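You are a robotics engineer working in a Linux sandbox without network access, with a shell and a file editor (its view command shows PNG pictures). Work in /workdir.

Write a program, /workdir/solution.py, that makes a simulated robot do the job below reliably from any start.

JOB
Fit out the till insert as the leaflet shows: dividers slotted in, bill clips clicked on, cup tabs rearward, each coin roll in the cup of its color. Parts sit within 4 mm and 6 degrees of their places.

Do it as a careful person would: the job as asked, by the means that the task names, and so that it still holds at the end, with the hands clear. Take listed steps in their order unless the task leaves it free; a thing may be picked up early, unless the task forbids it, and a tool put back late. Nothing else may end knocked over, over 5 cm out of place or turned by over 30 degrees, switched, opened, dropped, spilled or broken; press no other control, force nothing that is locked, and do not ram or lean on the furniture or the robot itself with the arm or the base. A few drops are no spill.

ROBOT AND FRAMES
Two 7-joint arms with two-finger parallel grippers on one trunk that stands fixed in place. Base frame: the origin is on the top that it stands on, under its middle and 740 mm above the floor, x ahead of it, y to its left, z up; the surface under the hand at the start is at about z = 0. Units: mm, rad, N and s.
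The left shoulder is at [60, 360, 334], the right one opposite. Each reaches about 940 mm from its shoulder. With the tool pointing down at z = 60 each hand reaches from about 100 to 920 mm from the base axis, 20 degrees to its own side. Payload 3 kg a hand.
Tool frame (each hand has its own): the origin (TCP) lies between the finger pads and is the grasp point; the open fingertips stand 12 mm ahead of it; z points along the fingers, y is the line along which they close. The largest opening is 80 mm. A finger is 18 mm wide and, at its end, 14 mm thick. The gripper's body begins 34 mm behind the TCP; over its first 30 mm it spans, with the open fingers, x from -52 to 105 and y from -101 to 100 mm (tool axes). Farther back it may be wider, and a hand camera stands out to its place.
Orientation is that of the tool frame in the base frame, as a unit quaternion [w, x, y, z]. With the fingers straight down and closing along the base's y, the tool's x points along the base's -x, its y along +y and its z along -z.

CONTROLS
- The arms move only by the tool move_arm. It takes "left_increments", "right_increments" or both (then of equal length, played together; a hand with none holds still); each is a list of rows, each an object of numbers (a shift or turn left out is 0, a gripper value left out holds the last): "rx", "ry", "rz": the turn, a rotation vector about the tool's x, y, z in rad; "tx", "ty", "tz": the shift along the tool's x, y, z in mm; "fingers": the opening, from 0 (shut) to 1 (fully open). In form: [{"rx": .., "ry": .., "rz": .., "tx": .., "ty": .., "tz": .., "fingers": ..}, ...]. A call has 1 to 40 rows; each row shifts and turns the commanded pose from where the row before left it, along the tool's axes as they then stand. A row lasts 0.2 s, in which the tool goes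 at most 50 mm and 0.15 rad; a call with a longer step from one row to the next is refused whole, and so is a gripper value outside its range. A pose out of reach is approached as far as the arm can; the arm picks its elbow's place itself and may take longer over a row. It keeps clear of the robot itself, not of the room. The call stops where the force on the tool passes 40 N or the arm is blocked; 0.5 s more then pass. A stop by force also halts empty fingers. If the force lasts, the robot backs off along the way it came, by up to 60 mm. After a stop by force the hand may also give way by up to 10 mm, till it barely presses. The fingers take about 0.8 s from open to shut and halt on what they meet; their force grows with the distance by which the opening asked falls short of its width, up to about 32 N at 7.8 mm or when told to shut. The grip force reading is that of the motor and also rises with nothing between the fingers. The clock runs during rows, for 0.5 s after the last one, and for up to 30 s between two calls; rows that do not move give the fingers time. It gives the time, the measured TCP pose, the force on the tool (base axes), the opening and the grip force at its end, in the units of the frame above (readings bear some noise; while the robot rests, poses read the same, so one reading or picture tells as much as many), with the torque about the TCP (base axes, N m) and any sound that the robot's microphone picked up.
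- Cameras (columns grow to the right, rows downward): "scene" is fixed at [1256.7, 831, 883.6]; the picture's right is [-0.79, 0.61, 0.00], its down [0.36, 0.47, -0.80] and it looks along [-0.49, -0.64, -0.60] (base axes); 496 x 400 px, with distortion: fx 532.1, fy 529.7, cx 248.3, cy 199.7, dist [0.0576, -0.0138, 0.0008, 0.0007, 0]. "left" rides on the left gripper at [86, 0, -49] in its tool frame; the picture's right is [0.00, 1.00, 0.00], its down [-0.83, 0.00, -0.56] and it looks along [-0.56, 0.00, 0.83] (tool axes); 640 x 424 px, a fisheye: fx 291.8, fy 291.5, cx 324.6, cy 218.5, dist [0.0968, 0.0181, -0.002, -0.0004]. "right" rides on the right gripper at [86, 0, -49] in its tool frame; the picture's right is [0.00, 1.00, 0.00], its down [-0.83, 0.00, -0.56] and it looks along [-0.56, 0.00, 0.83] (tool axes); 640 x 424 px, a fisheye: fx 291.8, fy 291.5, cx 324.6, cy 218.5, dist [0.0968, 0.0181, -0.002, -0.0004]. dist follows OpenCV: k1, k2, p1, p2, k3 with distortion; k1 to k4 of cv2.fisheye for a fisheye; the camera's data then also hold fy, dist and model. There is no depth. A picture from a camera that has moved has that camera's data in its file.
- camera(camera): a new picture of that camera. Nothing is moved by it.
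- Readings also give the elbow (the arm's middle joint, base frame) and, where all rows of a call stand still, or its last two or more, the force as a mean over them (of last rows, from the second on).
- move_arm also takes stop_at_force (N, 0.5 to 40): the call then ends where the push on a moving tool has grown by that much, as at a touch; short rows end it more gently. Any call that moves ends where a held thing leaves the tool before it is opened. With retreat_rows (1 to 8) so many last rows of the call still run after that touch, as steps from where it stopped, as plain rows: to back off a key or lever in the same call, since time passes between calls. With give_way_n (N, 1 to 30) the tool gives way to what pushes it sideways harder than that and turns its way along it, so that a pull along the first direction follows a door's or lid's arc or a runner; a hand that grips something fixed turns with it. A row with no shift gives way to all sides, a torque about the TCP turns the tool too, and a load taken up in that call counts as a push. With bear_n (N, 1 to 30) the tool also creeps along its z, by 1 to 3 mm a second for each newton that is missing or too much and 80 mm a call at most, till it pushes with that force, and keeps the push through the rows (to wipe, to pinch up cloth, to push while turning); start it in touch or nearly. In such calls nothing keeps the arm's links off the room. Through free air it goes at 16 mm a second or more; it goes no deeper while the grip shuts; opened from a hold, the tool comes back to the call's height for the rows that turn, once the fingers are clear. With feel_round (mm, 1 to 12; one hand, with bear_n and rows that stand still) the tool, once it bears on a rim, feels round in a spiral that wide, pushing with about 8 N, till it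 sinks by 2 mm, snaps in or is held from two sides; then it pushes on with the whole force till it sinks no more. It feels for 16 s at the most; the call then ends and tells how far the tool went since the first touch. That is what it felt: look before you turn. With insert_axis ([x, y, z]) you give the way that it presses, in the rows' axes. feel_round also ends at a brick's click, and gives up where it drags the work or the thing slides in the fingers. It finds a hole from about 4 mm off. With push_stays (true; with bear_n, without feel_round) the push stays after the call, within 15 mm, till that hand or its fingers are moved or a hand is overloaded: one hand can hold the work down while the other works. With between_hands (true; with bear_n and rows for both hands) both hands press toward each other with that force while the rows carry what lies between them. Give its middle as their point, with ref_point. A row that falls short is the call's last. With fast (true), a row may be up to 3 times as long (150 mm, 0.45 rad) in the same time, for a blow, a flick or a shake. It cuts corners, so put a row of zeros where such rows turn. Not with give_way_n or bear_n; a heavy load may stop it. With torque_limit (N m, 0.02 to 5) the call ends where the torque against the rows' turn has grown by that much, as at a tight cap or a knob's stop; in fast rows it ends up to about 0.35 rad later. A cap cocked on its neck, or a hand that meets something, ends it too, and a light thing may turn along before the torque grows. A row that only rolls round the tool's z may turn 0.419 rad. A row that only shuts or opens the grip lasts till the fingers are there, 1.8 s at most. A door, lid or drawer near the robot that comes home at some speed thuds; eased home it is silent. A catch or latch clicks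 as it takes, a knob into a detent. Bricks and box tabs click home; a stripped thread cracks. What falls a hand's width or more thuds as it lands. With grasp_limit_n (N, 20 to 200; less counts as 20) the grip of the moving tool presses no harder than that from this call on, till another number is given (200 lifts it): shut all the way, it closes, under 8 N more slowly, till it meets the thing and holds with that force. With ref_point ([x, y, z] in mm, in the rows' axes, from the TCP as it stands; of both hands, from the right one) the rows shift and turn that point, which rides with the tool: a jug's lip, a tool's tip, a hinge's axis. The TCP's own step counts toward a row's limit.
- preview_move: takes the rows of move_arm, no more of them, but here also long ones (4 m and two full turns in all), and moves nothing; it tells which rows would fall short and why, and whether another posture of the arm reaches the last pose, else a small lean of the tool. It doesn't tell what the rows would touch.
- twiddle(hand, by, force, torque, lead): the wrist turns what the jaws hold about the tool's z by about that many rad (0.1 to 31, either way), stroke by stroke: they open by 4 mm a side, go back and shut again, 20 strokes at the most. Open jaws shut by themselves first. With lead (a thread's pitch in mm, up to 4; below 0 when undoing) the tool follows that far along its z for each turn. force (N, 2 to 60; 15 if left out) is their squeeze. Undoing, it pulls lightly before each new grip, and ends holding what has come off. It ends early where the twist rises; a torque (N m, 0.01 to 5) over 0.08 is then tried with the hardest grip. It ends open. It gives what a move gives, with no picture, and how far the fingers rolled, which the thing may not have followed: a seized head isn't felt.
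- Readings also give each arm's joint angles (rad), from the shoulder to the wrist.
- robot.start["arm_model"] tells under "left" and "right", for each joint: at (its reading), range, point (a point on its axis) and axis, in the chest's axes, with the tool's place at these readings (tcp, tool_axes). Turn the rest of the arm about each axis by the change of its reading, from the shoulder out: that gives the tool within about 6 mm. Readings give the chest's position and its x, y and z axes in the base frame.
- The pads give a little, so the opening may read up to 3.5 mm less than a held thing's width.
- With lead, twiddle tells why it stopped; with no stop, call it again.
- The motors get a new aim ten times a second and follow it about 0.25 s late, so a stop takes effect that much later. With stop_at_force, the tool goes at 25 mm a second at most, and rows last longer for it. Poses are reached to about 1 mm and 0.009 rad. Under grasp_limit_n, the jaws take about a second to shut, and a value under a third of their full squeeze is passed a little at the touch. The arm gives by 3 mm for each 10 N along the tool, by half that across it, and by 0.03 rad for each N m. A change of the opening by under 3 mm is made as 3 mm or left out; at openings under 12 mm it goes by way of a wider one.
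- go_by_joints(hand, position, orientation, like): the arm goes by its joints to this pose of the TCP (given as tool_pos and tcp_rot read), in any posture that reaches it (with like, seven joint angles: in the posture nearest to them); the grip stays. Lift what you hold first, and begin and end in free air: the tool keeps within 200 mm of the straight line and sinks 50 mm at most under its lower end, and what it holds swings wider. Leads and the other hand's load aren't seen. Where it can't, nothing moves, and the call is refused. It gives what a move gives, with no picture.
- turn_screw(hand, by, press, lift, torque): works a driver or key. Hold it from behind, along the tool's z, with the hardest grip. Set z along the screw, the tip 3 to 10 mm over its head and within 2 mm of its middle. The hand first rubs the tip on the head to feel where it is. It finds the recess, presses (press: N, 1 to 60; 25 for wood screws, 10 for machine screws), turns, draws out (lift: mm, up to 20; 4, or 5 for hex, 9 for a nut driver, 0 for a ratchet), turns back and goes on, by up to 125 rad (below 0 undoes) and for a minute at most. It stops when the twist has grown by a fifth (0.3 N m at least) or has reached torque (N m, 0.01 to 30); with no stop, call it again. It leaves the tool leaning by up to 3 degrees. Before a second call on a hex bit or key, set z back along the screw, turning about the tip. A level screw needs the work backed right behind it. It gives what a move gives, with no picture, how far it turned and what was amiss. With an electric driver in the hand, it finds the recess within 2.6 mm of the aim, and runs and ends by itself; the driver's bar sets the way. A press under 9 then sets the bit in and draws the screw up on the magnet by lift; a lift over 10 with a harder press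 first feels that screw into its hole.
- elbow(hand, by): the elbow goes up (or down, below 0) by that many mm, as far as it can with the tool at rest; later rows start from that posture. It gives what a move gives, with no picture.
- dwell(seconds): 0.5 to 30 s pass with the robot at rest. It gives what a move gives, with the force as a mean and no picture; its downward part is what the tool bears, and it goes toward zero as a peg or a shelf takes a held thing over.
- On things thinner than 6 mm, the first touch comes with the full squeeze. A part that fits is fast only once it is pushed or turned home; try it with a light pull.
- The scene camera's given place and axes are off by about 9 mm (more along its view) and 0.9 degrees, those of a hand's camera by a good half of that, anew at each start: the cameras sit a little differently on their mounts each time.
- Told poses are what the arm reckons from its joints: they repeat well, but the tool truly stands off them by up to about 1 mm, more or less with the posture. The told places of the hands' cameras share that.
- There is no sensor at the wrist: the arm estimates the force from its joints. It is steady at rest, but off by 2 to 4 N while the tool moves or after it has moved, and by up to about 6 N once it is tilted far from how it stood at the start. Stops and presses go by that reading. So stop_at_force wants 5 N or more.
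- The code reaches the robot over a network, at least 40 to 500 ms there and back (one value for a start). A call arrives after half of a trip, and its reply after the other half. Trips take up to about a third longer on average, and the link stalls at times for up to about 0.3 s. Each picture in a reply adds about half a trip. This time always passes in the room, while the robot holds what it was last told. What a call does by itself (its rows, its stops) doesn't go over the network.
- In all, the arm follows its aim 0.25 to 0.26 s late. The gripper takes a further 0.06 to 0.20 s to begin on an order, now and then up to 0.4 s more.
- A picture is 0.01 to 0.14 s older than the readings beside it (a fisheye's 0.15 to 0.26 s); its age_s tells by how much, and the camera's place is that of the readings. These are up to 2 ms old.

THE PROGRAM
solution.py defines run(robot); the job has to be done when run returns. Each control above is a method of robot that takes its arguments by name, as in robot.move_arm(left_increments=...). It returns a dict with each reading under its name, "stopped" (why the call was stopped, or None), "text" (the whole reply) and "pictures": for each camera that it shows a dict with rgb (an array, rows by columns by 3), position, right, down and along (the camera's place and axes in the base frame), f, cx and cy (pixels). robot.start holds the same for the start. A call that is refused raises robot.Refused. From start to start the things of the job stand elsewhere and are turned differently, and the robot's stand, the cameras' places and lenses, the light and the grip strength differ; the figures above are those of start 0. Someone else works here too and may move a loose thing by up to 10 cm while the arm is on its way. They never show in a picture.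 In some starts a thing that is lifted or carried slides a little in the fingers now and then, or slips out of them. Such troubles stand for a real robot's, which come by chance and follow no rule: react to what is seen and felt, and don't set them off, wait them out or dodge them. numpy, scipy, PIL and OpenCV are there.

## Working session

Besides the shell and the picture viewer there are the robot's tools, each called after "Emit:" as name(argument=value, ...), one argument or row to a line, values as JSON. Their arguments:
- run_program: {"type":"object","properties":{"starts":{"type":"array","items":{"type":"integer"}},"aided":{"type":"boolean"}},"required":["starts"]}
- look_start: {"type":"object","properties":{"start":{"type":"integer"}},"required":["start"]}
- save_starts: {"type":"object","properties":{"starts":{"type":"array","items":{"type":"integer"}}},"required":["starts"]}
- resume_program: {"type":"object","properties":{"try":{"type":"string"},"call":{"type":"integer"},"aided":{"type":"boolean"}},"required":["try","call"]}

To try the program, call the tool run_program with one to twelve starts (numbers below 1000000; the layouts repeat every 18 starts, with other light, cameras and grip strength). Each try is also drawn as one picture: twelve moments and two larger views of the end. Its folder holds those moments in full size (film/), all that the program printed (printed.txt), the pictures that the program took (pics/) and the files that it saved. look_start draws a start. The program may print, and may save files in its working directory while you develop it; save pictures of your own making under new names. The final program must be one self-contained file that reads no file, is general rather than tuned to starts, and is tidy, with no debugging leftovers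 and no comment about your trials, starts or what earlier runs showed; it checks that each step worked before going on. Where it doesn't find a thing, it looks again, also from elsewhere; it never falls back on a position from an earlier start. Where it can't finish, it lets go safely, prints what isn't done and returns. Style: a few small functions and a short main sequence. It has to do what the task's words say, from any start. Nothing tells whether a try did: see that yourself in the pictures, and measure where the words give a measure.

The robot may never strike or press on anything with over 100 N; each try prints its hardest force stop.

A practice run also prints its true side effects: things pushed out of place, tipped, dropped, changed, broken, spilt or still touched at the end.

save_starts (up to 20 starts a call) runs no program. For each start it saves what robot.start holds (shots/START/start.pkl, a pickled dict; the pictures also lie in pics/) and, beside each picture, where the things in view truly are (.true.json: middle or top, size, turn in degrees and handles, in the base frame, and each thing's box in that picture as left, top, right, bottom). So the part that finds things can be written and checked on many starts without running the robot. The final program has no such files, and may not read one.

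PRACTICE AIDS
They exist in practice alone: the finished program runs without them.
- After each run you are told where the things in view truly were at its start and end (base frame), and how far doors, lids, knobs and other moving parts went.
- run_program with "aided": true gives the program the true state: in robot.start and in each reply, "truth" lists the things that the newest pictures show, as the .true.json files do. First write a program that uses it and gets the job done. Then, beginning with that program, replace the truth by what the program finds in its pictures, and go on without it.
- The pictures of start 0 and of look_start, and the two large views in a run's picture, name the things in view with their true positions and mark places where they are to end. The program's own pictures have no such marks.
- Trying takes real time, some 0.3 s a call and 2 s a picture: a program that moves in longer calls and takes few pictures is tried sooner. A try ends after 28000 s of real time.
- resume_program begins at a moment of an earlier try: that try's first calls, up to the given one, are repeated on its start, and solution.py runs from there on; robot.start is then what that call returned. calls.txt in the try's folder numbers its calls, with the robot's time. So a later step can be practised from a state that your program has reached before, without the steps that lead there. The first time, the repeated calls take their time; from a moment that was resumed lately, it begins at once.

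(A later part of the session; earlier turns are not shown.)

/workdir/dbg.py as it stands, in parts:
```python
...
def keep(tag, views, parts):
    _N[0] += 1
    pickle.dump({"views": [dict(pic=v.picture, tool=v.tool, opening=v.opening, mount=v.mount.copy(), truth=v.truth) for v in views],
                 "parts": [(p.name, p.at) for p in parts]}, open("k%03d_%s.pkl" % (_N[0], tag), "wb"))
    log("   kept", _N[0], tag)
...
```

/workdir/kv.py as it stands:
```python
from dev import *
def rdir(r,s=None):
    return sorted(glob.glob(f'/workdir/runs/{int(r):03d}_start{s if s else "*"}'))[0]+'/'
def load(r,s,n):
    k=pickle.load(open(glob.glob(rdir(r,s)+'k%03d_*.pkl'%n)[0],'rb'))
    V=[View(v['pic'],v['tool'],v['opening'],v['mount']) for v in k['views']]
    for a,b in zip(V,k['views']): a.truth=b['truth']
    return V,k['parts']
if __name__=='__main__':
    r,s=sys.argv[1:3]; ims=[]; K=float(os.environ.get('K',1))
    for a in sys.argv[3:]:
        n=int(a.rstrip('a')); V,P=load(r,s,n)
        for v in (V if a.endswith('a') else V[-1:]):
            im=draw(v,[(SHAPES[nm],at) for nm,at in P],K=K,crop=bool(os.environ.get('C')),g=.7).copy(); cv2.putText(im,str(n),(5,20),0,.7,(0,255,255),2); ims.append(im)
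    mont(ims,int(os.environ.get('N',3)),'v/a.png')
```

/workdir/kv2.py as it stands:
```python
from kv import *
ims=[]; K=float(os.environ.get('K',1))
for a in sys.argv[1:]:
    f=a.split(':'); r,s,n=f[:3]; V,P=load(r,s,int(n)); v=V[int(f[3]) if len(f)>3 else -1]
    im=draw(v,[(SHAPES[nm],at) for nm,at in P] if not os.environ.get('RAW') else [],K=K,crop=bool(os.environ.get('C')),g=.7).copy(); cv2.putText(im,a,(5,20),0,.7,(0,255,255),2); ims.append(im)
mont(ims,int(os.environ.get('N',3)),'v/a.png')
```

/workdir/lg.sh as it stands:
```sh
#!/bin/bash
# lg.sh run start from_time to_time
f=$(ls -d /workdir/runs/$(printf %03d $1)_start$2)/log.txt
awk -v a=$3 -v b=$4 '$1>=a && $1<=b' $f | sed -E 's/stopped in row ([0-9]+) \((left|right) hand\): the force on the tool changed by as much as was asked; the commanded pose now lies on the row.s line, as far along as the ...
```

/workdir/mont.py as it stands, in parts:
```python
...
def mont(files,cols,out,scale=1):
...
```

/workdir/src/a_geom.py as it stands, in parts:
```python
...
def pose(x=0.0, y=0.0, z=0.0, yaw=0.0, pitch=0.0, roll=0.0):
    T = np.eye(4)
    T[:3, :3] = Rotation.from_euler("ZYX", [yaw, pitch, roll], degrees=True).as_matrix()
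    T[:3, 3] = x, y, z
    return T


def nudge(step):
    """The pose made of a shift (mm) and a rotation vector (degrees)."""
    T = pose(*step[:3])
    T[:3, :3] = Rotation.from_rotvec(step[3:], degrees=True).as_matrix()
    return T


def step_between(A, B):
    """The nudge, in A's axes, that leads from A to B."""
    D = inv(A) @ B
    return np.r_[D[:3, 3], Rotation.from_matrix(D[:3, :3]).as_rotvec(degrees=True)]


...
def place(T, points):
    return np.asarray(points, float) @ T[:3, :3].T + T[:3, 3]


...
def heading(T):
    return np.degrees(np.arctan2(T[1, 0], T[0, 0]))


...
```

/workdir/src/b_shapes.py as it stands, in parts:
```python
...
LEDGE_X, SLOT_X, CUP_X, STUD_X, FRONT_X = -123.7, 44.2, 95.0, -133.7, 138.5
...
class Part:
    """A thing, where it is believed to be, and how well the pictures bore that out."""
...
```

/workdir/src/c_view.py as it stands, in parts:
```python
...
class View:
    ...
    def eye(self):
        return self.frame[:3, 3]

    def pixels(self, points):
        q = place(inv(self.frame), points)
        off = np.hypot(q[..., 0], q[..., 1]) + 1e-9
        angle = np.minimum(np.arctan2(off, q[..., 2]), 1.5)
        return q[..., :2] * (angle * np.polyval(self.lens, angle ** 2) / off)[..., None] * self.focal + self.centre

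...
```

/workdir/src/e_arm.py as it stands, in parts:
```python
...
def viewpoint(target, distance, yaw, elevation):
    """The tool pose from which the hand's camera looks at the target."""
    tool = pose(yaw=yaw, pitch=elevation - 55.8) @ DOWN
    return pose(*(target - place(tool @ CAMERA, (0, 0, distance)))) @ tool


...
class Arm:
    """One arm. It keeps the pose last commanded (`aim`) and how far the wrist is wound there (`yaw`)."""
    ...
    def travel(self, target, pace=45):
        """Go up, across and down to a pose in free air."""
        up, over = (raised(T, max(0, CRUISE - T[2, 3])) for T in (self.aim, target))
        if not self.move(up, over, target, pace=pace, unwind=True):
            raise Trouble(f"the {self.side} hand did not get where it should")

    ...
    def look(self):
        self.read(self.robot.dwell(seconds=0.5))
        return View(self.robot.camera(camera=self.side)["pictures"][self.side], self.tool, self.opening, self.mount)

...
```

```bash
cd /workdir; W=190 ./lg.sh 9 31 110 480 | grep -v "refit"
```

```text
 142 c70 closed long divider 3.40 [0.5 -0.6 0.4 0.2 -0.0 -0.0] [-1.1 1.3 -1.2]
 149 c74 truth long divider [569.0, -51.0, 78.0] 90.00 0
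 149 c74 in hand long divider 0.64 [-1.6 1.2 1.3 0.1 -0.6 0.2] w 3.40 #5
 149 c74 insert 0.83 [0.1 0.3 -0.1 -0.0 -0.0 -0.0] #6
 154 c78 dip True [-0.4 0.3 -0.1] 31.26
 155 c79 slide True [-0.2 -3.6 1.3] [-1.8 -0.2 -1.3 -0.1 -0.1 0.0]
 156 c80 level True [1.8 -5.8 2.3] 25.51
 158 c81 .. move_arm TOUCH r7 TOUCH r7
 158 c81 down False [1.1 0.4 0.8] 12.93
 162 c85 truth till insert [525.0, -48.0, 22.0] 90.00 0
 162 c85 truth long divider [568.0, -48.0, 37.0] 90.00 8
 162 c85 placed long divider 0.55 [0.0 -0.3 -0.1 0.1 -0.4 0.2] #7
 162 c85 grasp short divider 4.81 <571.9 158.7 4.8 | -178.8 0.1 1.8> <0.0 0.0 32.0 | -0.0 0.0 180.0> (20 4 True)
 177 c97 closed short divider 3.50 [-0.5 -0.4 -0.3 -0.2 0.1 -0.1] [0.4 0.6 0.4]
 186 c101 truth short divider [488.0, -88.0, 76.0] 0.00 0
 186 c101 in hand short divider 0.71 [3.2 -0.3 -0.4 0.0 -0.7 -0.0] w 3.40 #10
 186 c101 insert 0.80 [0.1 1.5 0.0 0.0 -0.0 0.2] #11
 192 c105 dip True [0.1 2.2 -0.9] 32.13
 193 c106 slide True [-3.9 1.8 0.1] [-1.0 0.5 -0.1 -0.1 0.2 -0.0]
 194 c107 level True [-3.5 3.2 4.0] 24.89
 196 c108 .. move_arm TOUCH r7 TOUCH r7
 196 c108 down False [-0.3 0.0 1.8] 12.28
 200 c112 truth short divider [485.0, -87.0, 35.0] 0.00 10
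 200 c112 placed short divider 0.55 [-0.2 0.3 -0.1 0.2 -0.2 0.4] #12
 200 c112 grasp short divider -1.21 <572.3 119.0 4.3 | -178.8 0.1 1.1> <0.0 0.0 32.0 | -0.0 0.0 180.0> (20 4 True)
 218 c124 closed short divider 3.40 [0.5 0.4 -0.3 0.2 -0.1 0.1] [-0.4 0.4 -0.9]
 224 c128 truth short divider [484.0, -9.0, 77.0] -180.00 1
 224 c128 in hand short divider 0.63 [-0.0 0.4 -0.2 -0.0 -0.8 0.1] w 3.40 #15
 224 c128 insert 0.59 [0.7 0.4 0.3 -0.0 -0.0 0.0] #16
 229 c132 dip True [-2.5 0.5 0.0] 32.02
 230 c133 slide True [1.2 0.8 -1.3] [-1.1 0.0 0.4 -0.2 -0.0 -0.1]
 231 c134 level True [3.2 0.9 -0.9] 24.49
 233 c135 down True [4.5 0.2 6.9] -0.81
 237 c139 truth till insert [527.0, -48.0, 22.0] 90.00 0
 237 c139 truth long divider [573.0, -48.0, 37.0] 88.00 8
 237 c139 truth short divider [486.0, -10.0, 22.0] -180.00 0
 237 c139 truth short divider [489.0, -87.0, 34.0] 0.00 9
 237 c139 placed short divider 0.72 [-1.6 0.5 -0.1 0.5 -0.1 0.0] #17
 237 c139 grasp clip 5.75 <557.4 274.8 42.2 | 0.4 -1.2 2.0> <0.0 0.0 6.5 | -0.0 0.0 180.0> (34 20 True)
 255 c151 closed clip 19.50 [0.2 0.6 -0.3 -0.0 -0.0 0.4] [-0.3 -0.1 1.0]
 262 c155 truth bill clip [441.0, -126.0, 54.0] 91.00 1
 262 c155 in hand clip 0.72 [-1.5 -0.2 -0.3 0.1 -0.2 -0.3] w 19.50 #20
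 262 c155 insert 0.70 [1.1 -0.8 0.0 0.0 -0.0 -0.1] #21
 267 c159 .. move_arm TOUCH r6 TOUCH r6
 267 c159 press False [-0.5 1.0 0.9] 6.27
 271 c163 truth bill clip [441.0, -125.0, 29.0] 91.00 2
 271 c163 placed clip 0.54 [-0.1 0.4 0.2 0.0 0.0 1.0] #22
 271 c163 grasp clip 5.69 <556.0 332.6 42.9 | 0.6 0.2 1.4> <0.0 0.0 6.5 | -0.0 0.0 180.0> (34 20 True)
 286 c175 closed clip 19.60 [-0.2 0.7 -0.3 -0.3 0.1 0.3] [0.1 0.0 -0.7]
 294 c179 truth bill clip [441.0, -49.0, 54.0] 91.00 1
 294 c179 in hand clip 0.68 [-0.7 -0.4 0.1 0.0 -0.0 -0.0] w 19.60 #25
 294 c179 insert 0.76 [0.2 0.1 0.1 -0.0 0.0 0.0] #26
 299 c183 .. move_arm TOUCH r6 TOUCH r6
 299 c183 press False [1.8 0.4 -1.6] 5.08
 302 c187 truth bill clip [440.0, -48.0, 29.0] 90.00 2
 302 c187 placed clip 0.47 [-1.0 0.3 0.2 -0.0 0.1 -0.0] #27
 302 c187 TROUBLE no clip in sight
 318 c198 survey clip (0.68 <646.0 256.5 14.7 | -102.5 1.4 91.7>) (0.35 <633.3 257.1 39.4 | -60.6 7.2 -86.9>) (0.34 <398.5 -35.1 62.1 | -1.6 42.2 179.5>) (0.07 <666.5 259.5 9.2 | -67.0 -9.4  #28
 318 c198 grasp clip 1.50 <646.0 256.5 14.7 | -102.5 1.4 91.7> <69.1 9.0 -22.0 | 0.0 20.1 90.0> (16 3 False)
 343 c210 closed clip 2.10 [-0.0 0.6 0.5 -0.2 0.3 -0.0] [1.1 0.6 -0.9]
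 356 c215 truth bill clip [563.0, -36.0, 153.0] 90.00 45
 356 c215 in hand clip 0.58 [-1.0 0.5 0.7 -0.0 0.3 -0.0] w 2.10 #31
 376 c230 closed clip 19.60 [-0.4 -0.0 0.4 -0.2 0.1 0.3] [-1.5 -2.4 -0.2]
 388 c236 truth bill clip [443.0, 29.0, 54.0] 89.00 2
 388 c236 in hand clip 0.74 [-1.4 -0.1 0.2 -0.1 -0.5 0.1] w 19.60 #34
 388 c236 insert 0.57 [-2.8 0.9 0.0 -0.0 -0.0 0.4] #35
 393 c240 .. move_arm TOUCH r6 TOUCH r6
 393 c240 press False [-2.4 -0.6 1.5] 5.57
 396 c244 truth bill clip [440.0, 29.0, 29.0] 90.00 2
 396 c244 placed clip 0.59 [-0.7 -0.0 0.2 0.1 0.1 0.5] #36
 396 c244 grasp blue cup 6.31 <608.0 -333.3 4.7 | -107.0 -0.0 0.0> <-39.5 0.0 50.0 | -90.0 0.0 180.0> (22 5 True)
 407 c251 TROUBLE the blue cup is not where it was
 419 c262 survey blue cup (0.69 <607.6 -333.0 3.3 | -106.8 -0.3 -0.2>) (0.16 <463.8 -425.6 3.4 | 2.6 -0.1 0.3>) #39
 419 c262 grasp blue cup 6.32 <607.6 -333.0 3.3 | -106.8 -0.3 -0.2> <-39.5 0.0 50.0 | -90.0 0.0 180.0> (22 5 True)
 435 c274 closed blue cup 4.50 [0.4 -0.5 -0.3 -0.2 -0.5 0.0] [-1.3 1.0 1.8]
 442 c278 truth nickel cup [621.0, -136.0, 94.0] 90.00 0
 442 c278 in hand blue cup 0.73 [-0.7 0.1 -0.2 0.0 0.0 -0.2] w 4.40 #42
 442 c278 insert 0.59 [-0.9 -0.5 0.0 -0.0 0.0 0.2] #43
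 448 c282 .. move_arm TOUCH r10 TOUCH r10
 448 c282 down False [-0.7 0.0 1.8] 1.68
 452 c286 truth nickel cup [622.0, -135.0, 31.0] 90.00 0
 452 c286 placed blue cup 0.62 [-0.1 -0.8 -0.1 -0.3 -0.0 0.5] #44
 452 c286 grasp green cup 6.48 <594.2 -425.3 3.9 | -0.7 0.1 -0.1> <-39.5 0.0 50.0 | -90.0 0.0 180.0> (22 5 True)
 466 c298 closed green cup 4.40 [-0.1 0.8 0.1 -0.3 -0.1 -0.2] [-0.2 0.7 2.7]
 473 c302 truth dime cup [620.0, -76.0, 91.0] 91.00 0
 473 c302 in hand green cup 0.76 [-0.4 0.0 0.3 0.1 -0.0 -0.2] w 4.40 #47
 473 c302 insert 0.64 [0.7 -0.7 0.1 -0.0 0.0 0.0] #48
 478 c306 .. move_arm TOUCH r7 TOUCH r7
 478 c306 down False [-0.9 0.3 0.8] 19.37
```

```bash
cd /workdir; W=190 ./lg.sh 9 24 110 520 | grep -v "refit"; grep -c . runs/009_start24/calls.txt; sed -n 155,165p runs/008_start20/calls.txt | cut -c1-300
```

```text
 139 c70 closed long divider 3.50 [-0.2 0.2 0.0 -0.3 -0.2 -0.1] [1.5 -0.6 -0.7]
 146 c74 truth long divider [510.0, 15.0, 77.0] 93.00 0
 146 c74 in hand long divider 0.60 [-0.5 -0.9 -1.1 -0.1 0.3 -0.0] w 3.50 #5
 146 c74 insert 0.75 [0.4 -0.0 0.1 -0.0 0.0 -0.1] #6
 151 c78 dip True [2.0 0.6 -0.2] 31.02
 152 c79 slide True [1.6 0.3 -0.4] [-1.0 -0.7 -0.1 0.0 0.1 -0.1]
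 153 c80 level True [0.0 -1.7 -1.5] 23.48
 155 c81 down True [-2.0 2.0 8.7] 0.29
 159 c85 truth long divider [511.0, 17.0, 22.0] 93.00 0
 159 c85 placed long divider 0.64 [1.0 -0.4 0.0 -0.2 0.1 0.1] #7
 159 c85 grasp short divider 6.11 <514.9 184.8 4.1 | -179.6 0.2 3.5> <0.0 0.0 32.0 | -0.0 0.0 180.0> (20 4 True)
 175 c97 closed short divider 3.50 [-0.4 0.5 -0.1 -0.1 -0.2 -0.1] [0.7 2.6 -1.0]
 184 c101 truth short divider [429.0, -27.0, 78.0] 3.00 1
 184 c101 in hand short divider 0.67 [0.0 0.3 -0.7 0.0 1.1 0.2] w 3.50 #10
 184 c101 insert 0.77 [-0.4 -0.3 0.4 0.0 0.0 0.0] #11
 189 c105 dip True [0.4 -1.1 -1.1] 30.82
 190 c106 slide True [-0.1 0.5 -1.5] [0.1 -0.4 -0.1 0.1 -0.3 -0.4]
 191 c107 level True [2.5 0.9 2.7] 27.09
 193 c108 .. move_arm TOUCH r5 TOUCH r5
 193 c108 down False [2.0 -0.1 0.1] 15.39
 197 c112 truth short divider [426.0, -26.0, 38.0] 3.00 12
 197 c112 placed short divider 0.18 [0.4 0.2 0.0 -0.0 -0.0 -0.1] #12
 197 c112 grasp short divider 6.05 <515.0 226.8 4.7 | -179.8 -0.0 0.8> <0.0 0.0 32.0 | -0.0 0.0 180.0> (20 4 True)
 214 c124 closed short divider 3.50 [-0.3 -0.1 0.4 -0.0 -0.4 -0.0] [0.5 0.8 -0.1]
 221 c128 truth short divider [425.0, 51.0, 72.0] -177.00 0
 221 c128 in hand short divider 0.75 [-0.0 0.4 0.4 -0.4 -2.4 0.3] w 3.20 #15
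 221 c128 insert 0.65 [-0.5 0.7 -0.0 0.0 0.0 -0.1] #16
 226 c132 dip True [1.2 1.0 -1.8] 31.05
 227 c133 slide True [-0.6 -0.4 -1.9] [-0.1 0.5 0.0 -0.4 0.3 0.2]
 228 c134 level True [3.8 1.3 0.2] 24.28
 230 c135 .. move_arm TOUCH r8 TOUCH r8
 230 c135 down False [0.3 0.7 1.2] 4.08
 234 c139 truth short divider [427.0, 51.0, 22.0] -177.00 0
 234 c139 placed short divider 0.80 [-0.1 -0.1 0.2 -0.2 0.1 0.3] #17
 234 c139 grasp clip 3.93 <582.7 248.6 15.8 | 102.5 1.0 89.0> <69.1 9.0 -22.0 | 0.0 20.1 90.0> (16 3 False)
 248 c151 closed clip 2.00 [-0.1 -0.3 -0.3 0.4 -0.0 -0.0] [1.1 0.7 -1.0]
 256 c155 truth bill clip [563.0, 17.0, 144.0] 117.00 51
 256 c155 in hand clip 0.22 [-2.9 0.3 -0.9 -0.1 0.5 0.1] w 2.00 #20
 267 c162 TROUBLE the clip is not where it was
 277 c167 truth bill clip [561.0, 13.0, 48.0] 3.00 90
 283 c173 survey clip (0.61 <511.0 -4.0 51.4 | 1.3 3.0 85.7>) (0.60 <677.0 401.6 10.1 | -171.5 -6.3 -94.6>) (0.35 <505.2 7.6 62.5 | 37.3 2.4 -86.8>) (0.08 <668.1 401.7 24.4 | 165.3 -18.8 -0. #22
 283 c173 grasp clip 3.72 <677.0 401.6 10.1 | -171.5 -6.3 -94.6> <69.1 -9.0 -22.0 | 0.0 20.1 -90.0> (16 3 False)
 306 c185 closed clip 2.00 [0.7 0.3 0.4 0.2 0.2 -0.1] [0.5 0.3 -0.9]
 312 c189 truth bill clip [558.0, 27.0, 154.0] -89.00 45
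 312 c189 in hand clip 0.43 [0.2 -0.6 0.5 0.1 -1.2 -0.2] w 2.00 #25
 334 c204 closed clip 19.40 [0.3 -0.1 0.7 -0.0 0.2 -0.0] [-0.1 -1.6 -0.8]
 348 c210 truth bill clip [386.0, -65.0, 51.0] 92.00 0
 348 c210 in hand clip 0.79 [-1.1 0.1 0.5 0.0 0.8 -0.1] w 19.40 #28
 348 c210 insert 0.62 [2.1 -1.6 -0.0 0.0 -0.0 0.3] #29
 353 c214 .. move_arm TOUCH r7 heard: snap / TOUCH r7
 353 c214 press False [-1.5 -2.4 2.1] 0.51
 357 c218 truth bill clip [388.0, -68.0, 29.0] 93.00 0
 357 c218 placed clip 0.62 [0.5 -0.8 0.3 0.0 -0.0 0.0] #30
 357 c218 grasp clip 2.80 <511.0 -4.0 51.4 | 1.3 3.0 85.7> <69.1 9.0 -22.0 | 0.0 20.1 90.0> (16 3 False)
 370 c230 closed clip 2.00 [-0.6 -0.6 -0.3 -0.1 0.2 -0.1] [-1.2 -0.1 1.5]
 380 c234 truth bill clip [557.0, 3.0, 154.0] -88.00 45
 380 c234 in hand clip 0.61 [-1.3 -0.1 -1.0 0.1 1.6 0.0] w 2.00 #33
 397 c249 closed clip 19.40 [0.2 0.1 -0.1 0.0 -0.3 -0.1] [0.7 -0.1 -0.7]
 411 c255 truth bill clip [383.0, 11.0, 57.0] 93.00 1
 411 c255 in hand clip 0.76 [-2.9 0.4 -2.3 -0.1 2.4 0.3] w 19.40 #36
 411 c255 insert 0.64 [-1.2 0.3 0.2 0.0 0.0 0.0] #37
 416 c259 .. move_arm TOUCH r5 TOUCH r5
 416 c259 press False [0.4 -0.8 2.1] 7.28
 419 c263 truth short divider [427.0, -28.0, 38.0] 4.00 12
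 419 c263 truth bill clip [383.0, 9.0, 29.0] 93.00 2
 419 c263 placed clip 0.64 [-0.8 -0.1 0.4 -0.0 0.0 -0.1] #38
 419 c263 TROUBLE no clip in sight
 435 c274 survey clip (0.63 <482.6 317.0 12.4 | -156.6 -0.1 91.4>) (0.09 <324.6 -19.7 30.7 | 22.6 22.4 -179.6>) #39
 435 c274 grasp clip 2.98 <482.6 317.0 12.4 | -156.6 -0.1 91.4> <69.1 9.0 -22.0 | 0.0 20.1 90.0> (16 3 False)
 455 c286 closed clip 2.00 [0.7 -0.1 0.2 0.3 -0.4 -0.1] [-0.1 0.1 -0.8]
 467 c290 truth bill clip [563.0, 26.0, 156.0] 90.00 45
 467 c290 in hand clip 0.48 [-3.3 0.2 -0.8 -0.0 1.0 -0.1] w 2.00 #42
 487 c305 closed clip 19.40 [-0.5 0.3 -0.3 0.4 0.1 -0.1] [-2.0 -1.4 0.5]
 499 c311 truth bill clip [377.0, 87.0, 55.0] 92.00 2
 499 c311 in hand clip 0.80 [0.9 0.3 -0.1 -0.1 -1.6 0.2] w 19.40 #45
 499 c311 insert 0.58 [0.9 -0.1 -0.0 -0.0 -0.0 0.1] #46
 504 c315 .. move_arm TOUCH r6 TOUCH r6
 504 c315 press False [-2.0 -0.4 1.0] 7.87
 507 c319 truth bill clip [373.0, 87.0, 32.0] 93.00 5
 507 c319 placed clip 0.17 [-0.7 -0.5 0.1 -0.0 -0.1 0.2] #47
 507 c319 grasp blue cup 5.78 <577.9 -282.8 3.7 | -157.7 -0.8 0.4> <-39.5 0.0 50.0 | -90.0 0.0 180.0> (22 5 True)
537
155 309.4 s camera
156 311.1 s move_arm
157 312.4 s move_arm
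158 313.7 s move_arm
159 316.0 s move_arm
160 317.3 s move_arm
161 319.2 s move_arm
162 320.6 s dwell
163 321.0 s camera
164 322.9 s move_arm
165 326.6 s move_arm
```

```bash
cd /workdir; cp solution.py v/sol_v1.py; cp -r src v/src_v1; cat > solution.py <<'E'
import numpy as np
def run(robot):
    s='left'
    z0=robot.start[s+'_tool_pos']; print(z0, robot.start[s+'_wrist_force'], robot.start[s+'_grip_force'])
    robot.move_arm(left_increments=[{'tz':3}])
    for i in range(20):
        r=robot.move_arm(left_increments=[{'tz':1},{},{},{}])
        print(i+4, np.round(np.subtract(r[s+'_tool_pos'],z0),1), r[s+'_wrist_force'], r[s+'_torque'], 'SNAP' if 'snap' in r['text'] else '', r['stopped'])
        if r['stopped'] or 'snap' in r['text']: break
    robot.camera(camera='left')
E
```

```text
(no output)
```

Emit:
resume_program(
  try="009_start31",
  call=158,
  aided=true,
)

```text
start 31: the program ran to its end; ended at 294 s after 22 calls; force stops 0; side effects: till clip is still touched; picture: runs/010_start31/film.png
truly, at the start (base frame, mm): till insert middle [524.0, -50.0, 22.0], turned 90.0 degrees; long divider middle [411.0, 228.0, 22.0], turned 91.0 degrees; short divider middle [571.0, 120.0, 22.0], turned -179.0 degrees; short divider middle [570.0, 160.0, 22.0], turned -179.0 degrees; nickel cup middle [610.0, -333.0, 31.0], turned -17.0 degrees; nickel roll middle [521.0, -216.0, 15.0], turned -88.0 degrees; dime cup middle [595.0, -425.0, 31.0], turned 89.0 degrees; dime roll middle [486.0, 330.0, 13.0], turned 91.0 degrees; quarter cup middle [465.0, -425.0, 31.0], turned 92.0 degrees; quarter roll middle [487.0, 270.0, 16.0], turned 91.0 degrees; dollar cup middle [465.0, -337.0, 31.0], turned 95.0 degrees; dollar roll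 middle [699.0, -249.0, 14.0], turned 178.0 degrees; bill clip middle [649.0, 207.0, 14.0], turned -102.0 degrees; bill clip middle [603.0, 276.0, 27.0], turned 91.0 degrees; bill clip middle [601.0, 334.0, 27.0], turned 91.0 degrees; coin cup tray middle [530.0, -340.0, 6.0], turned 90.0 degrees
truly, at the end (base frame, mm): till insert middle [527.0, -49.0, 22.0], turned 90.0 degrees; long divider middle [573.0, -48.0, 37.0], turned 88.0 degrees; short divider middle [486.0, -11.0, 22.0], turned -180.0 degrees; short divider middle [489.0, -88.0, 33.0], turned 0.0 degrees; nickel cup middle [610.0, -333.0, 31.0], turned -17.0 degrees; nickel roll middle [521.0, -216.0, 15.0], turned -88.0 degrees; dime cup middle [595.0, -425.0, 31.0], turned 89.0 degrees; dime roll middle [486.0, 330.0, 13.0], turned 91.0 degrees; quarter cup middle [465.0, -425.0, 31.0], turned 92.0 degrees; quarter roll middle [488.0, 270.0, 17.0], turned 91.0 degrees; dollar cup middle [465.0, -337.0, 31.0], turned 95.0 degrees; dollar roll middle [699.0, -249.0, 14.0], turned 178.0 degrees; bill clip middle [649.0, 207.0, 14.0], turned -102.0 degrees; bill clip middle [444.0, -129.0, 33.0], turned 90.0 degrees; bill clip middle [601.0, 334.0, 27.0], turned 91.0 degrees; till leaflet middle [210.0, -1.0, 133.0], turned 102.0 degrees
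[396.3, -126.5, 62.2] [0.9, 2.4, -1.5] 24.6
4 [ 0.  -0.3 -3.7] [1.2, 1.3, -0.5] [-0.22, 0.04, 0.07]  None
5 [ 0.  -0.3 -5. ] [1.3, 1.4, -0.4] [-0.23, 0.04, 0.06]  None
6 [ 0.1 -0.3 -5.5] [1.2, 1.2, 1.4] [-0.2, 0.05, 0.05]  None
7 [ 0.1 -0.3 -5.5] [1.0, 1.8, 2.7] [-0.19, 0.05, 0.05]  None
8 [ 0.1 -0.4 -5.5] [0.4, 2.5, 5.0] [-0.17, 0.07, 0.07]  None
9 [ 0.2 -0.5 -5.5] [0.0, 3.3, 7.2] [-0.15, 0.09, 0.06]  None
10 [ 0.3 -0.7 -5.5] [-0.5, 3.9, 9.3] [-0.14, 0.1, 0.05]  None
11 [ 0.7 -0.9 -5.1] [-0.9, 4.4, 11.5] [-0.1, 0.12, 0.04]  None
12 [ 0.7 -1.  -5.1] [0.1, 3.8, 13.1] [-0.13, 0.11, 0.05]  None
13 [ 0.7 -1.1 -5.1] [-0.4, 4.8, 15.4] [-0.1, 0.15, 0.04]  None
14 [ 0.8 -1.2 -5.2] [-1.1, 5.7, 17.7] [-0.1, 0.16, 0.04]  None
15 [ 0.8 -1.3 -5.2] [-1.8, 6.7, 20.1] [-0.07, 0.17, 0.07]  None
16 [ 0.9 -1.3 -5.2] [-3.2, 5.9, 22.0] [-0.08, 0.21, 0.06]  None
17 [ 1.  -1.4 -5.2] [-3.8, 6.8, 24.4] [-0.07, 0.21, 0.07]  None
18 [ 0.9 -1.5 -5.6] [-4.3, 7.8, 26.6] [-0.05, 0.24, 0.06]  None
19 [ 1.1 -1.6 -5.6] [-4.8, 8.6, 28.9] [-0.05, 0.25, 0.07]  None
20 [ 1.6 -1.5 -8.7] [-2.0, 5.8, 23.0] [0.01, 0.1, 0.17]  None
21 [ 1.7 -1.7 -8.7] [-2.4, 6.6, 25.2] [0.03, 0.11, 0.17]  None
22 [ 1.8 -2.  -8.7] [-3.2, 7.7, 27.6] [0.05, 0.15, 0.2]  None
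23 [ 2.  -2.3 -8.5] [-3.8, 8.7, 30.0] [0.07, 0.15, 0.19]  None
```

```bash
cd /workdir; cat > solution.py <<'E'
import numpy as np
def run(robot):
    s='left'
    z0=robot.start[s+'_tool_pos']
    def show(r): print(r['time'], np.round(np.subtract(r[s+'_tool_pos'],z0),1), r[s+'_wrist_force'], r[s+'_torque'], r['stopped'], [l for l in r['text'].split('\n') if not l.startswith(('left_','right_','time','chest'))])
    show(robot.move_arm(left_increments=[{'tz':4}]))
    show(robot.move_arm(left_increments=[{}]*3, bear_n=30, feel_round=3))
    show(robot.dwell(seconds=0.5))
    show(robot.move_arm(left_increments=[{'fingers':0.45}]))
    show(robot.move_arm(left_increments=[{'tz':-25}]*2))
    robot.camera(camera='left')
E
```

```text
(no output)
```

Emit:
resume_program(
  try="009_start31",
  call=158,
  aided=true,
)

```text
start 31: the program ran to its end; ended at 273 s after 6 calls; force stops 0; side effects: none; picture: runs/011_start31/film.png
truly, at the start (base frame, mm): till insert middle [524.0, -50.0, 22.0], turned 90.0 degrees; long divider middle [411.0, 228.0, 22.0], turned 91.0 degrees; short divider middle [571.0, 120.0, 22.0], turned -179.0 degrees; short divider middle [570.0, 160.0, 22.0], turned -179.0 degrees; nickel cup middle [610.0, -333.0, 31.0], turned -17.0 degrees; nickel roll middle [521.0, -216.0, 15.0], turned -88.0 degrees; dime cup middle [595.0, -425.0, 31.0], turned 89.0 degrees; dime roll middle [486.0, 330.0, 13.0], turned 91.0 degrees; quarter cup middle [465.0, -425.0, 31.0], turned 92.0 degrees; quarter roll middle [487.0, 270.0, 16.0], turned 91.0 degrees; dollar cup middle [465.0, -337.0, 31.0], turned 95.0 degrees; dollar roll middle [699.0, -249.0, 14.0], turned 178.0 degrees; bill clip middle [649.0, 207.0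, 14.0], turned -102.0 degrees; bill clip middle [603.0, 276.0, 27.0], turned 91.0 degrees; bill clip middle [601.0, 334.0, 27.0], turned 91.0 degrees; coin cup tray middle [530.0, -340.0, 6.0], turned 90.0 degrees
truly, at the end (base frame, mm): till insert middle [527.0, -48.0, 22.0], turned 90.0 degrees; long divider middle [573.0, -47.0, 37.0], turned 88.0 degrees; short divider middle [485.0, -9.0, 22.0], turned -180.0 degrees; short divider middle [488.0, -87.0, 34.0], turned 0.0 degrees; nickel cup middle [610.0, -333.0, 31.0], turned -17.0 degrees; nickel roll middle [521.0, -216.0, 15.0], turned -88.0 degrees; dime cup middle [595.0, -425.0, 31.0], turned 89.0 degrees; dime roll middle [486.0, 330.0, 13.0], turned 91.0 degrees; quarter cup middle [465.0, -425.0, 31.0], turned 92.0 degrees; quarter roll middle [488.0, 270.0, 17.0], turned 91.0 degrees; dollar cup middle [465.0, -337.0, 31.0], turned 95.0 degrees; dollar roll middle [699.0, -249.0, 14.0], turned 178.0 degrees; bill clip middle [649.0, 207.0, 14.0], turned -102.0 degrees; bill clip middle [441.0, -126.0, 29.0], turned 90.0 degrees; bill clip middle [601.0, 334.0, 27.0], turned 91.0 degrees; till leaflet middle [210.0, -1.0, 133.0], turned 102.0 degrees
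266.2 [ 0.1 -0.3 -4.5] [1.7, 0.9, 0.3] [-0.13, 0.07, 0.1] None ["left joints allow a turn about the tool's z of: [2.094, -4.887]"]
269.8 [ -2.2   0.7 -12.1] [0.4, 1.3, 1.7] [-0.03, 0.09, 0.07] stopped in row 3 (left hand): it sank and bears again, or is held from two sides; the commanded pose is now the measured one ["left joints allow a turn about the tool's z of: [2.094, -4.887]", 'the left tool went since the first touch: [-2.6, 1.5, -6.9]', 'heard: snap', 'stopped in row 3 (left hand): it sank and bears again, or is held from two sides; the commanded pose is now the measured one']
270.9 [ -2.2   0.7 -12.1] [0.2, 1.6, 0.8] [-0.04, 0.08, 0.09] None []
271.8 [ -2.1   0.7 -12.2] [1.5, -0.1, 0.0] [0.05, 0.14, 0.06] None ["left joints allow a turn about the tool's z of: [2.094, -4.887]"]
273.0 [-2.4  0.6 37.7] [0.1, 1.9, -0.7] [-0.2, 0.01, -0.01] None ["left joints allow a turn about the tool's z of: [2.094, -4.887]"]
```

```bash
cd /workdir; K=1.5 N=2 python3 kv2.py 9:31:5 9:31:10 8:20:10 8:20:15
```

```text
(no output)
```

View /workdir/v/a.png

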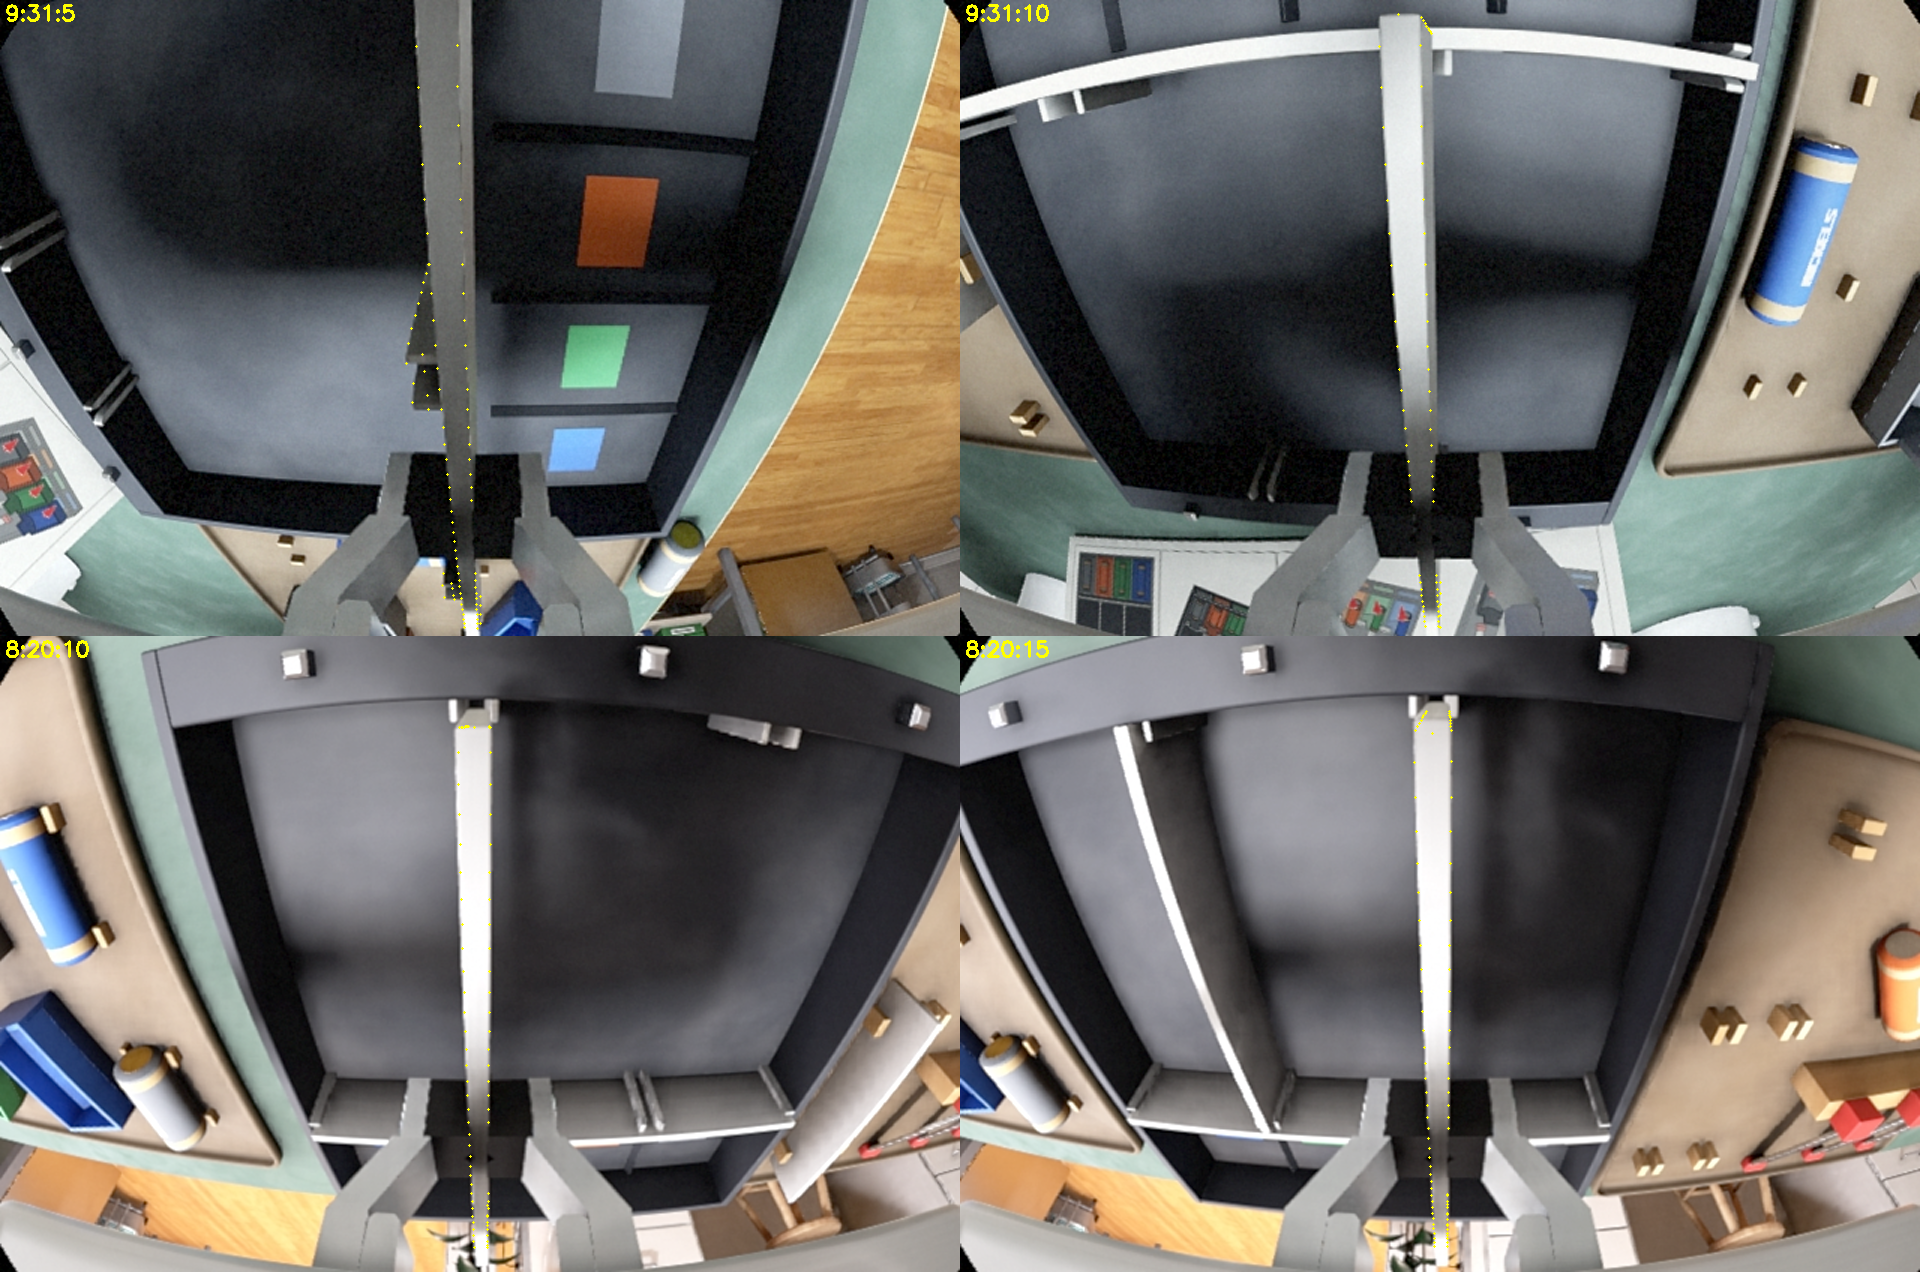

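```bash
cd /workdir; cat > exp.sh <<'E'
#!/bin/bash
# exp.sh tail.py : src + dbg + experiment that redefines _run
cd /workdir; cat src/[a-z]_*.py dbg.py "$1" > solution.py; python3 -m py_compile solution.py
E
chmod +x exp.sh
python3 - <<'E'
from kv import *
V,P=load(9,31,6); print(step_between(np.eye(4),V[0].mount).round(3).tolist(), P[0][1][:3,3], heading(P[0][1]))
V,P=load(9,31,1); print(step_between(np.eye(4),V[0].mount).round(3).tolist())
E
sed -n 55,82p runs/009_start31/calls.txt | tr '\n' ';'; W=150 ./lg.sh 9 31 30 140 | grep -v truth
```

```text
[4.863, 4.164, 3.164, -0.485, -0.039, 0.095] [526.46 -49.85   0.06] -0.13485532424847707
[0.286, 2.632, -3.913, -0.013, 0.849, -0.246]
55 98.6 s camera;56 101.1 s move_arm;57 102.1 s dwell;58 102.2 s camera;59 127.9 s move_arm;60 131.5 s move_arm;61 132.6 s dwell;62 132.7 s camera;63 134.1 s move_arm;64 135.2 s dwell;65 135.2 s camera;66 136.4 s move_arm;67 137.6 s move_arm;68 138.6 s move_arm;69 140.7 s move_arm;70 141.9 s move_arm;71 143.5 s move_arm;72 147.7 s move_arm;73 148.8 s dwell;74 148.8 s camera;75 150.1 s move_arm;76 151.0 s move_arm;77 152.0 s move_arm;78 153.6 s move_arm;79 154.6 s move_arm;80 156.0 s move_arm;81 157.9 s move_arm;82 158.9 s move_arm;
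 33 c21 calibrated right 0.82 [0.3 2.6 -3.9 -0.0 0.8 -0.2] <523.3 -51.1 0.2 | 0.4 0.0 -0.0>
 46 c31 survey blue cup (0.72 <608.0 -333.3 4.7 | -107.0 -0.0 0.0>) (0.16 <464.3 -425.7 4.6 | 2.5 -0.1 0.2>)
 46 c31 survey green cup (0.70 <594.2 -425.3 3.9 | -0.7 0.1 -0.1>) (0.16 <464.3 -425.7 4.6 | 2.5 -0.1 0.2>)
 46 c31 survey orange cup (0.75 <464.4 -425.7 4.5 | 2.4 -0.2 0.2>) (0.16 <463.5 -338.0 4.7 | 5.3 0.4 0.1>)
 46 c31 survey grey cup (0.74 <463.5 -338.0 4.7 | 5.3 0.4 0.1>) (0.31 <608.8 -44.5 2.0 | 2.1 2.0 0.4>)
 46 c31 survey blue roll (0.83 <518.3 -216.5 15.9 | 2.5 -0.2 0.0>) (0.14 <587.3 -342.6 19.0 | 73.3 -0.6 0.0>)
 46 c31 survey green roll (0.10 <628.3 -427.6 13.4 | 89.4 3.6 0.0>) (0.10 <567.7 -426.5 15.9 | 89.4 -1.3 0.0>)
 46 c31 survey orange roll (0.17 <478.0 -409.3 21.2 | 0.5 2.1 -0.0>) (0.15 <478.8 -441.2 13.3 | -177.0 0.1 0.0>)
 46 c31 survey grey roll (0.64 <695.0 -248.4 18.4 | -90.4 -0.1 0.0>) (0.13 <491.4 -335.4 17.9 | -84.5 0.2 0.0>) #1
 87 c48 calibrated left 0.80 [4.9 4.2 3.2 -0.5 -0.0 0.1] <526.4 -50.1 0.2 | -0.1 0.0 -0.0>
 102 c58 survey short divider (0.75 <571.9 158.7 4.8 | -178.8 0.1 1.8>) (0.75 <572.3 119.0 4.3 | -178.8 0.1 1.1>) (0.18 <415.1 261.1 4.4 | 91.4 0.1 -0
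 102 c58 survey long divider (0.64 <415.4 228.4 4.4 | 91.3 0.1 -0.2>) (0.32 <518.3 101.2 3.3 | -178.7 1.8 0.5>)
 102 c58 survey clip (0.68 <556.0 332.6 42.9 | 0.6 0.2 1.4>) (0.66 <557.4 274.8 42.2 | 0.4 -1.2 2.0>) (0.22 <558.7 323.8 58.8 | 22.7 21.8 -82.5>) (0.1
 102 c58 survey rail (0.44 <571.7 124.5 8.0 | -179.2 -0.4 -0.0>) (0.38 <578.6 108.6 8.9 | 1.3 -0.1 -0.8>)
 102 c58 survey blue roll (0.14 <489.3 268.3 17.1 | 1.4 -0.2 0.0>) (0.13 <487.9 330.0 12.2 | -179.5 -0.1 0.0>)
 102 c58 survey green roll (0.81 <487.9 330.2 14.0 | -178.7 -0.0 0.0>) (0.15 <488.7 273.6 16.3 | -178.4 -1.7 0.0>)
 102 c58 survey orange roll (0.82 <489.3 270.1 16.9 | 1.5 -0.3 -0.0>) (0.11 <401.7 126.3 16.1 | -87.7 1.7 0.0>)
 102 c58 survey grey roll (0.27 <402.4 127.1 16.8 | 91.8 -2.5 -0.0>) (0.24 <397.1 330.8 17.4 | 91.9 1.0 -0.0>) #2
 102 c58 grasp long divider 6.74 <415.4 228.4 4.4 | 91.3 0.1 -0.2> <0.0 0.0 32.0 | -0.0 0.0 180.0> (20 4 True)
 133 c62 refit long divider 0.63 [-0.3 -0.7 0.1 -0.2 -0.0 -0.0] #3
 135 c65 refit long divider 0.63 [0.0 0.1 0.1 0.0 0.0 0.0] #4
```

```bash
cd /workdir; cat > e4.py <<'E'
def _run(robot):
    arm=Arm(robot,'left'); arm.mount[:]=nudge(np.array([4.863, 4.164, 3.164, -0.485, -0.039, 0.095]))
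    I=pose(526.46,-49.85,0,-0.13)
    V=[]
    for tgt,how in (((SLOT_X,-113,30),(105,90,50)),((SLOT_X,-113,30),(110,90,80)),((SLOT_X,-113,30),(110,50,50)),
                    ((LEDGE_X,38.67,30),(105,0,50)),((LEDGE_X,38.67,30),(110,0,80)),((LEDGE_X,38.67,30),(110,-45,50))):
        arm.travel(viewpoint(place(I,tgt),*how)); V.append(arm.look())
    keep('slots',V,[Part('insert',I)])
    D=pose(415.1,227.7,4.5,91.3); V=[]
    for tgt,how in (((38.67,5,30),(115,180,50)),((38.67,5,30),(115,130,56)),((38.67,5,30),(115,90,70))):
        arm.travel(viewpoint(place(D,tgt),*how)); V.append(arm.look())
    keep('ribs',V,[Part('long divider',D)])
E
./exp.sh e4.py
```

```text
(no output)
```

Emit:
resume_program(
  try="009_start31",
  call=58,
  aided=true,
)

```text
start 31: the program ran to its end; ended at 156 s after 28 calls; force stops 0; side effects: none; picture: runs/012_start31/film.png
truly, at the start (base frame, mm): till insert middle [524.0, -50.0, 22.0], turned 90.0 degrees; long divider middle [411.0, 228.0, 22.0], turned 91.0 degrees; short divider middle [571.0, 120.0, 22.0], turned -179.0 degrees; short divider middle [570.0, 160.0, 22.0], turned -179.0 degrees; nickel cup middle [610.0, -333.0, 31.0], turned -17.0 degrees; nickel roll middle [521.0, -216.0, 15.0], turned -88.0 degrees; dime cup middle [595.0, -425.0, 31.0], turned 89.0 degrees; dime roll middle [486.0, 330.0, 13.0], turned 91.0 degrees; quarter cup middle [465.0, -425.0, 31.0], turned 92.0 degrees; quarter roll middle [487.0, 270.0, 16.0], turned 91.0 degrees; dollar cup middle [465.0, -337.0, 31.0], turned 95.0 degrees; dollar roll middle [699.0, -249.0, 14.0], turned 178.0 degrees; bill clip middle [649.0, 207.0, 14.0], turned -102.0 degrees; bill clip middle [603.0, 276.0, 27.0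], turned 91.0 degrees; bill clip middle [601.0, 334.0, 27.0], turned 91.0 degrees; coin cup tray middle [530.0, -340.0, 6.0], turned 90.0 degrees
truly, at the end (base frame, mm): till insert middle [524.0, -50.0, 22.0], turned 90.0 degrees; long divider middle [411.0, 228.0, 22.0], turned 91.0 degrees; short divider middle [571.0, 120.0, 22.0], turned -179.0 degrees; short divider middle [570.0, 160.0, 22.0], turned -179.0 degrees; nickel cup middle [610.0, -333.0, 31.0], turned -17.0 degrees; nickel roll middle [521.0, -216.0, 15.0], turned -88.0 degrees; dime cup middle [595.0, -425.0, 31.0], turned 89.0 degrees; dime roll middle [486.0, 330.0, 13.0], turned 91.0 degrees; quarter cup middle [465.0, -425.0, 31.0], turned 92.0 degrees; quarter roll middle [487.0, 270.0, 16.0], turned 91.0 degrees; dollar cup middle [465.0, -337.0, 31.0], turned 95.0 degrees; dollar roll middle [699.0, -249.0, 14.0], turned 178.0 degrees; bill clip middle [649.0, 207.0, 14.0], turned -102.0 degrees; bill clip middle [603.0, 276.0, 27.0], turned 91.0 degrees; bill clip middle [601.0, 334.0, 27.0], turned 91.0 degrees; divider tray middle [528.0, 231.0, 17.0], turned 91.0 degrees
```

```bash
cd /workdir; cat > zoom.py <<'E'
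from kv import *
def zoom(v,P,half=45,K=6,marks=(),g=.55):
    c=v.pixels(np.array([P],float))[0]; x0,y0=int(c[0]-half),int(c[1]-half)
    im=(255*(v.rgb/255)**g).astype(np.uint8)[:,:,::-1]
    M=np.array([[K,0,(-x0+.5)*K-.5],[0,K,(-y0+.5)*K-.5]],float)
    im=cv2.warpAffine(im,M,(2*half*K,2*half*K),flags=cv2.INTER_CUBIC)
    for line in marks:
        q=v.pixels(np.linspace(line[0],line[1],8))@M[:,:2].T+M[:,2]
        cv2.polylines(im,[np.rint(q*4).astype(np.int32)],False,(0,255,255),1,cv2.LINE_AA,2)
    return im
E
python3 - <<'E'
from zoom import *
V,P=load(12,31,1); I=P[0][1]; ims=[]
for i,v in enumerate(V):
    t=(SLOT_X,-113,25) if i<3 else (LEDGE_X,38.67,25)
    ims.append(zoom(v,place(I,t),half=55,K=5))
V,P=load(12,31,2)
for v in V: ims.append(zoom(v,place(P[0][1],(38.67,5,22)),half=55,K=5))
mont(ims,3,'v/a.png')
E
```

```text
(no output)
```

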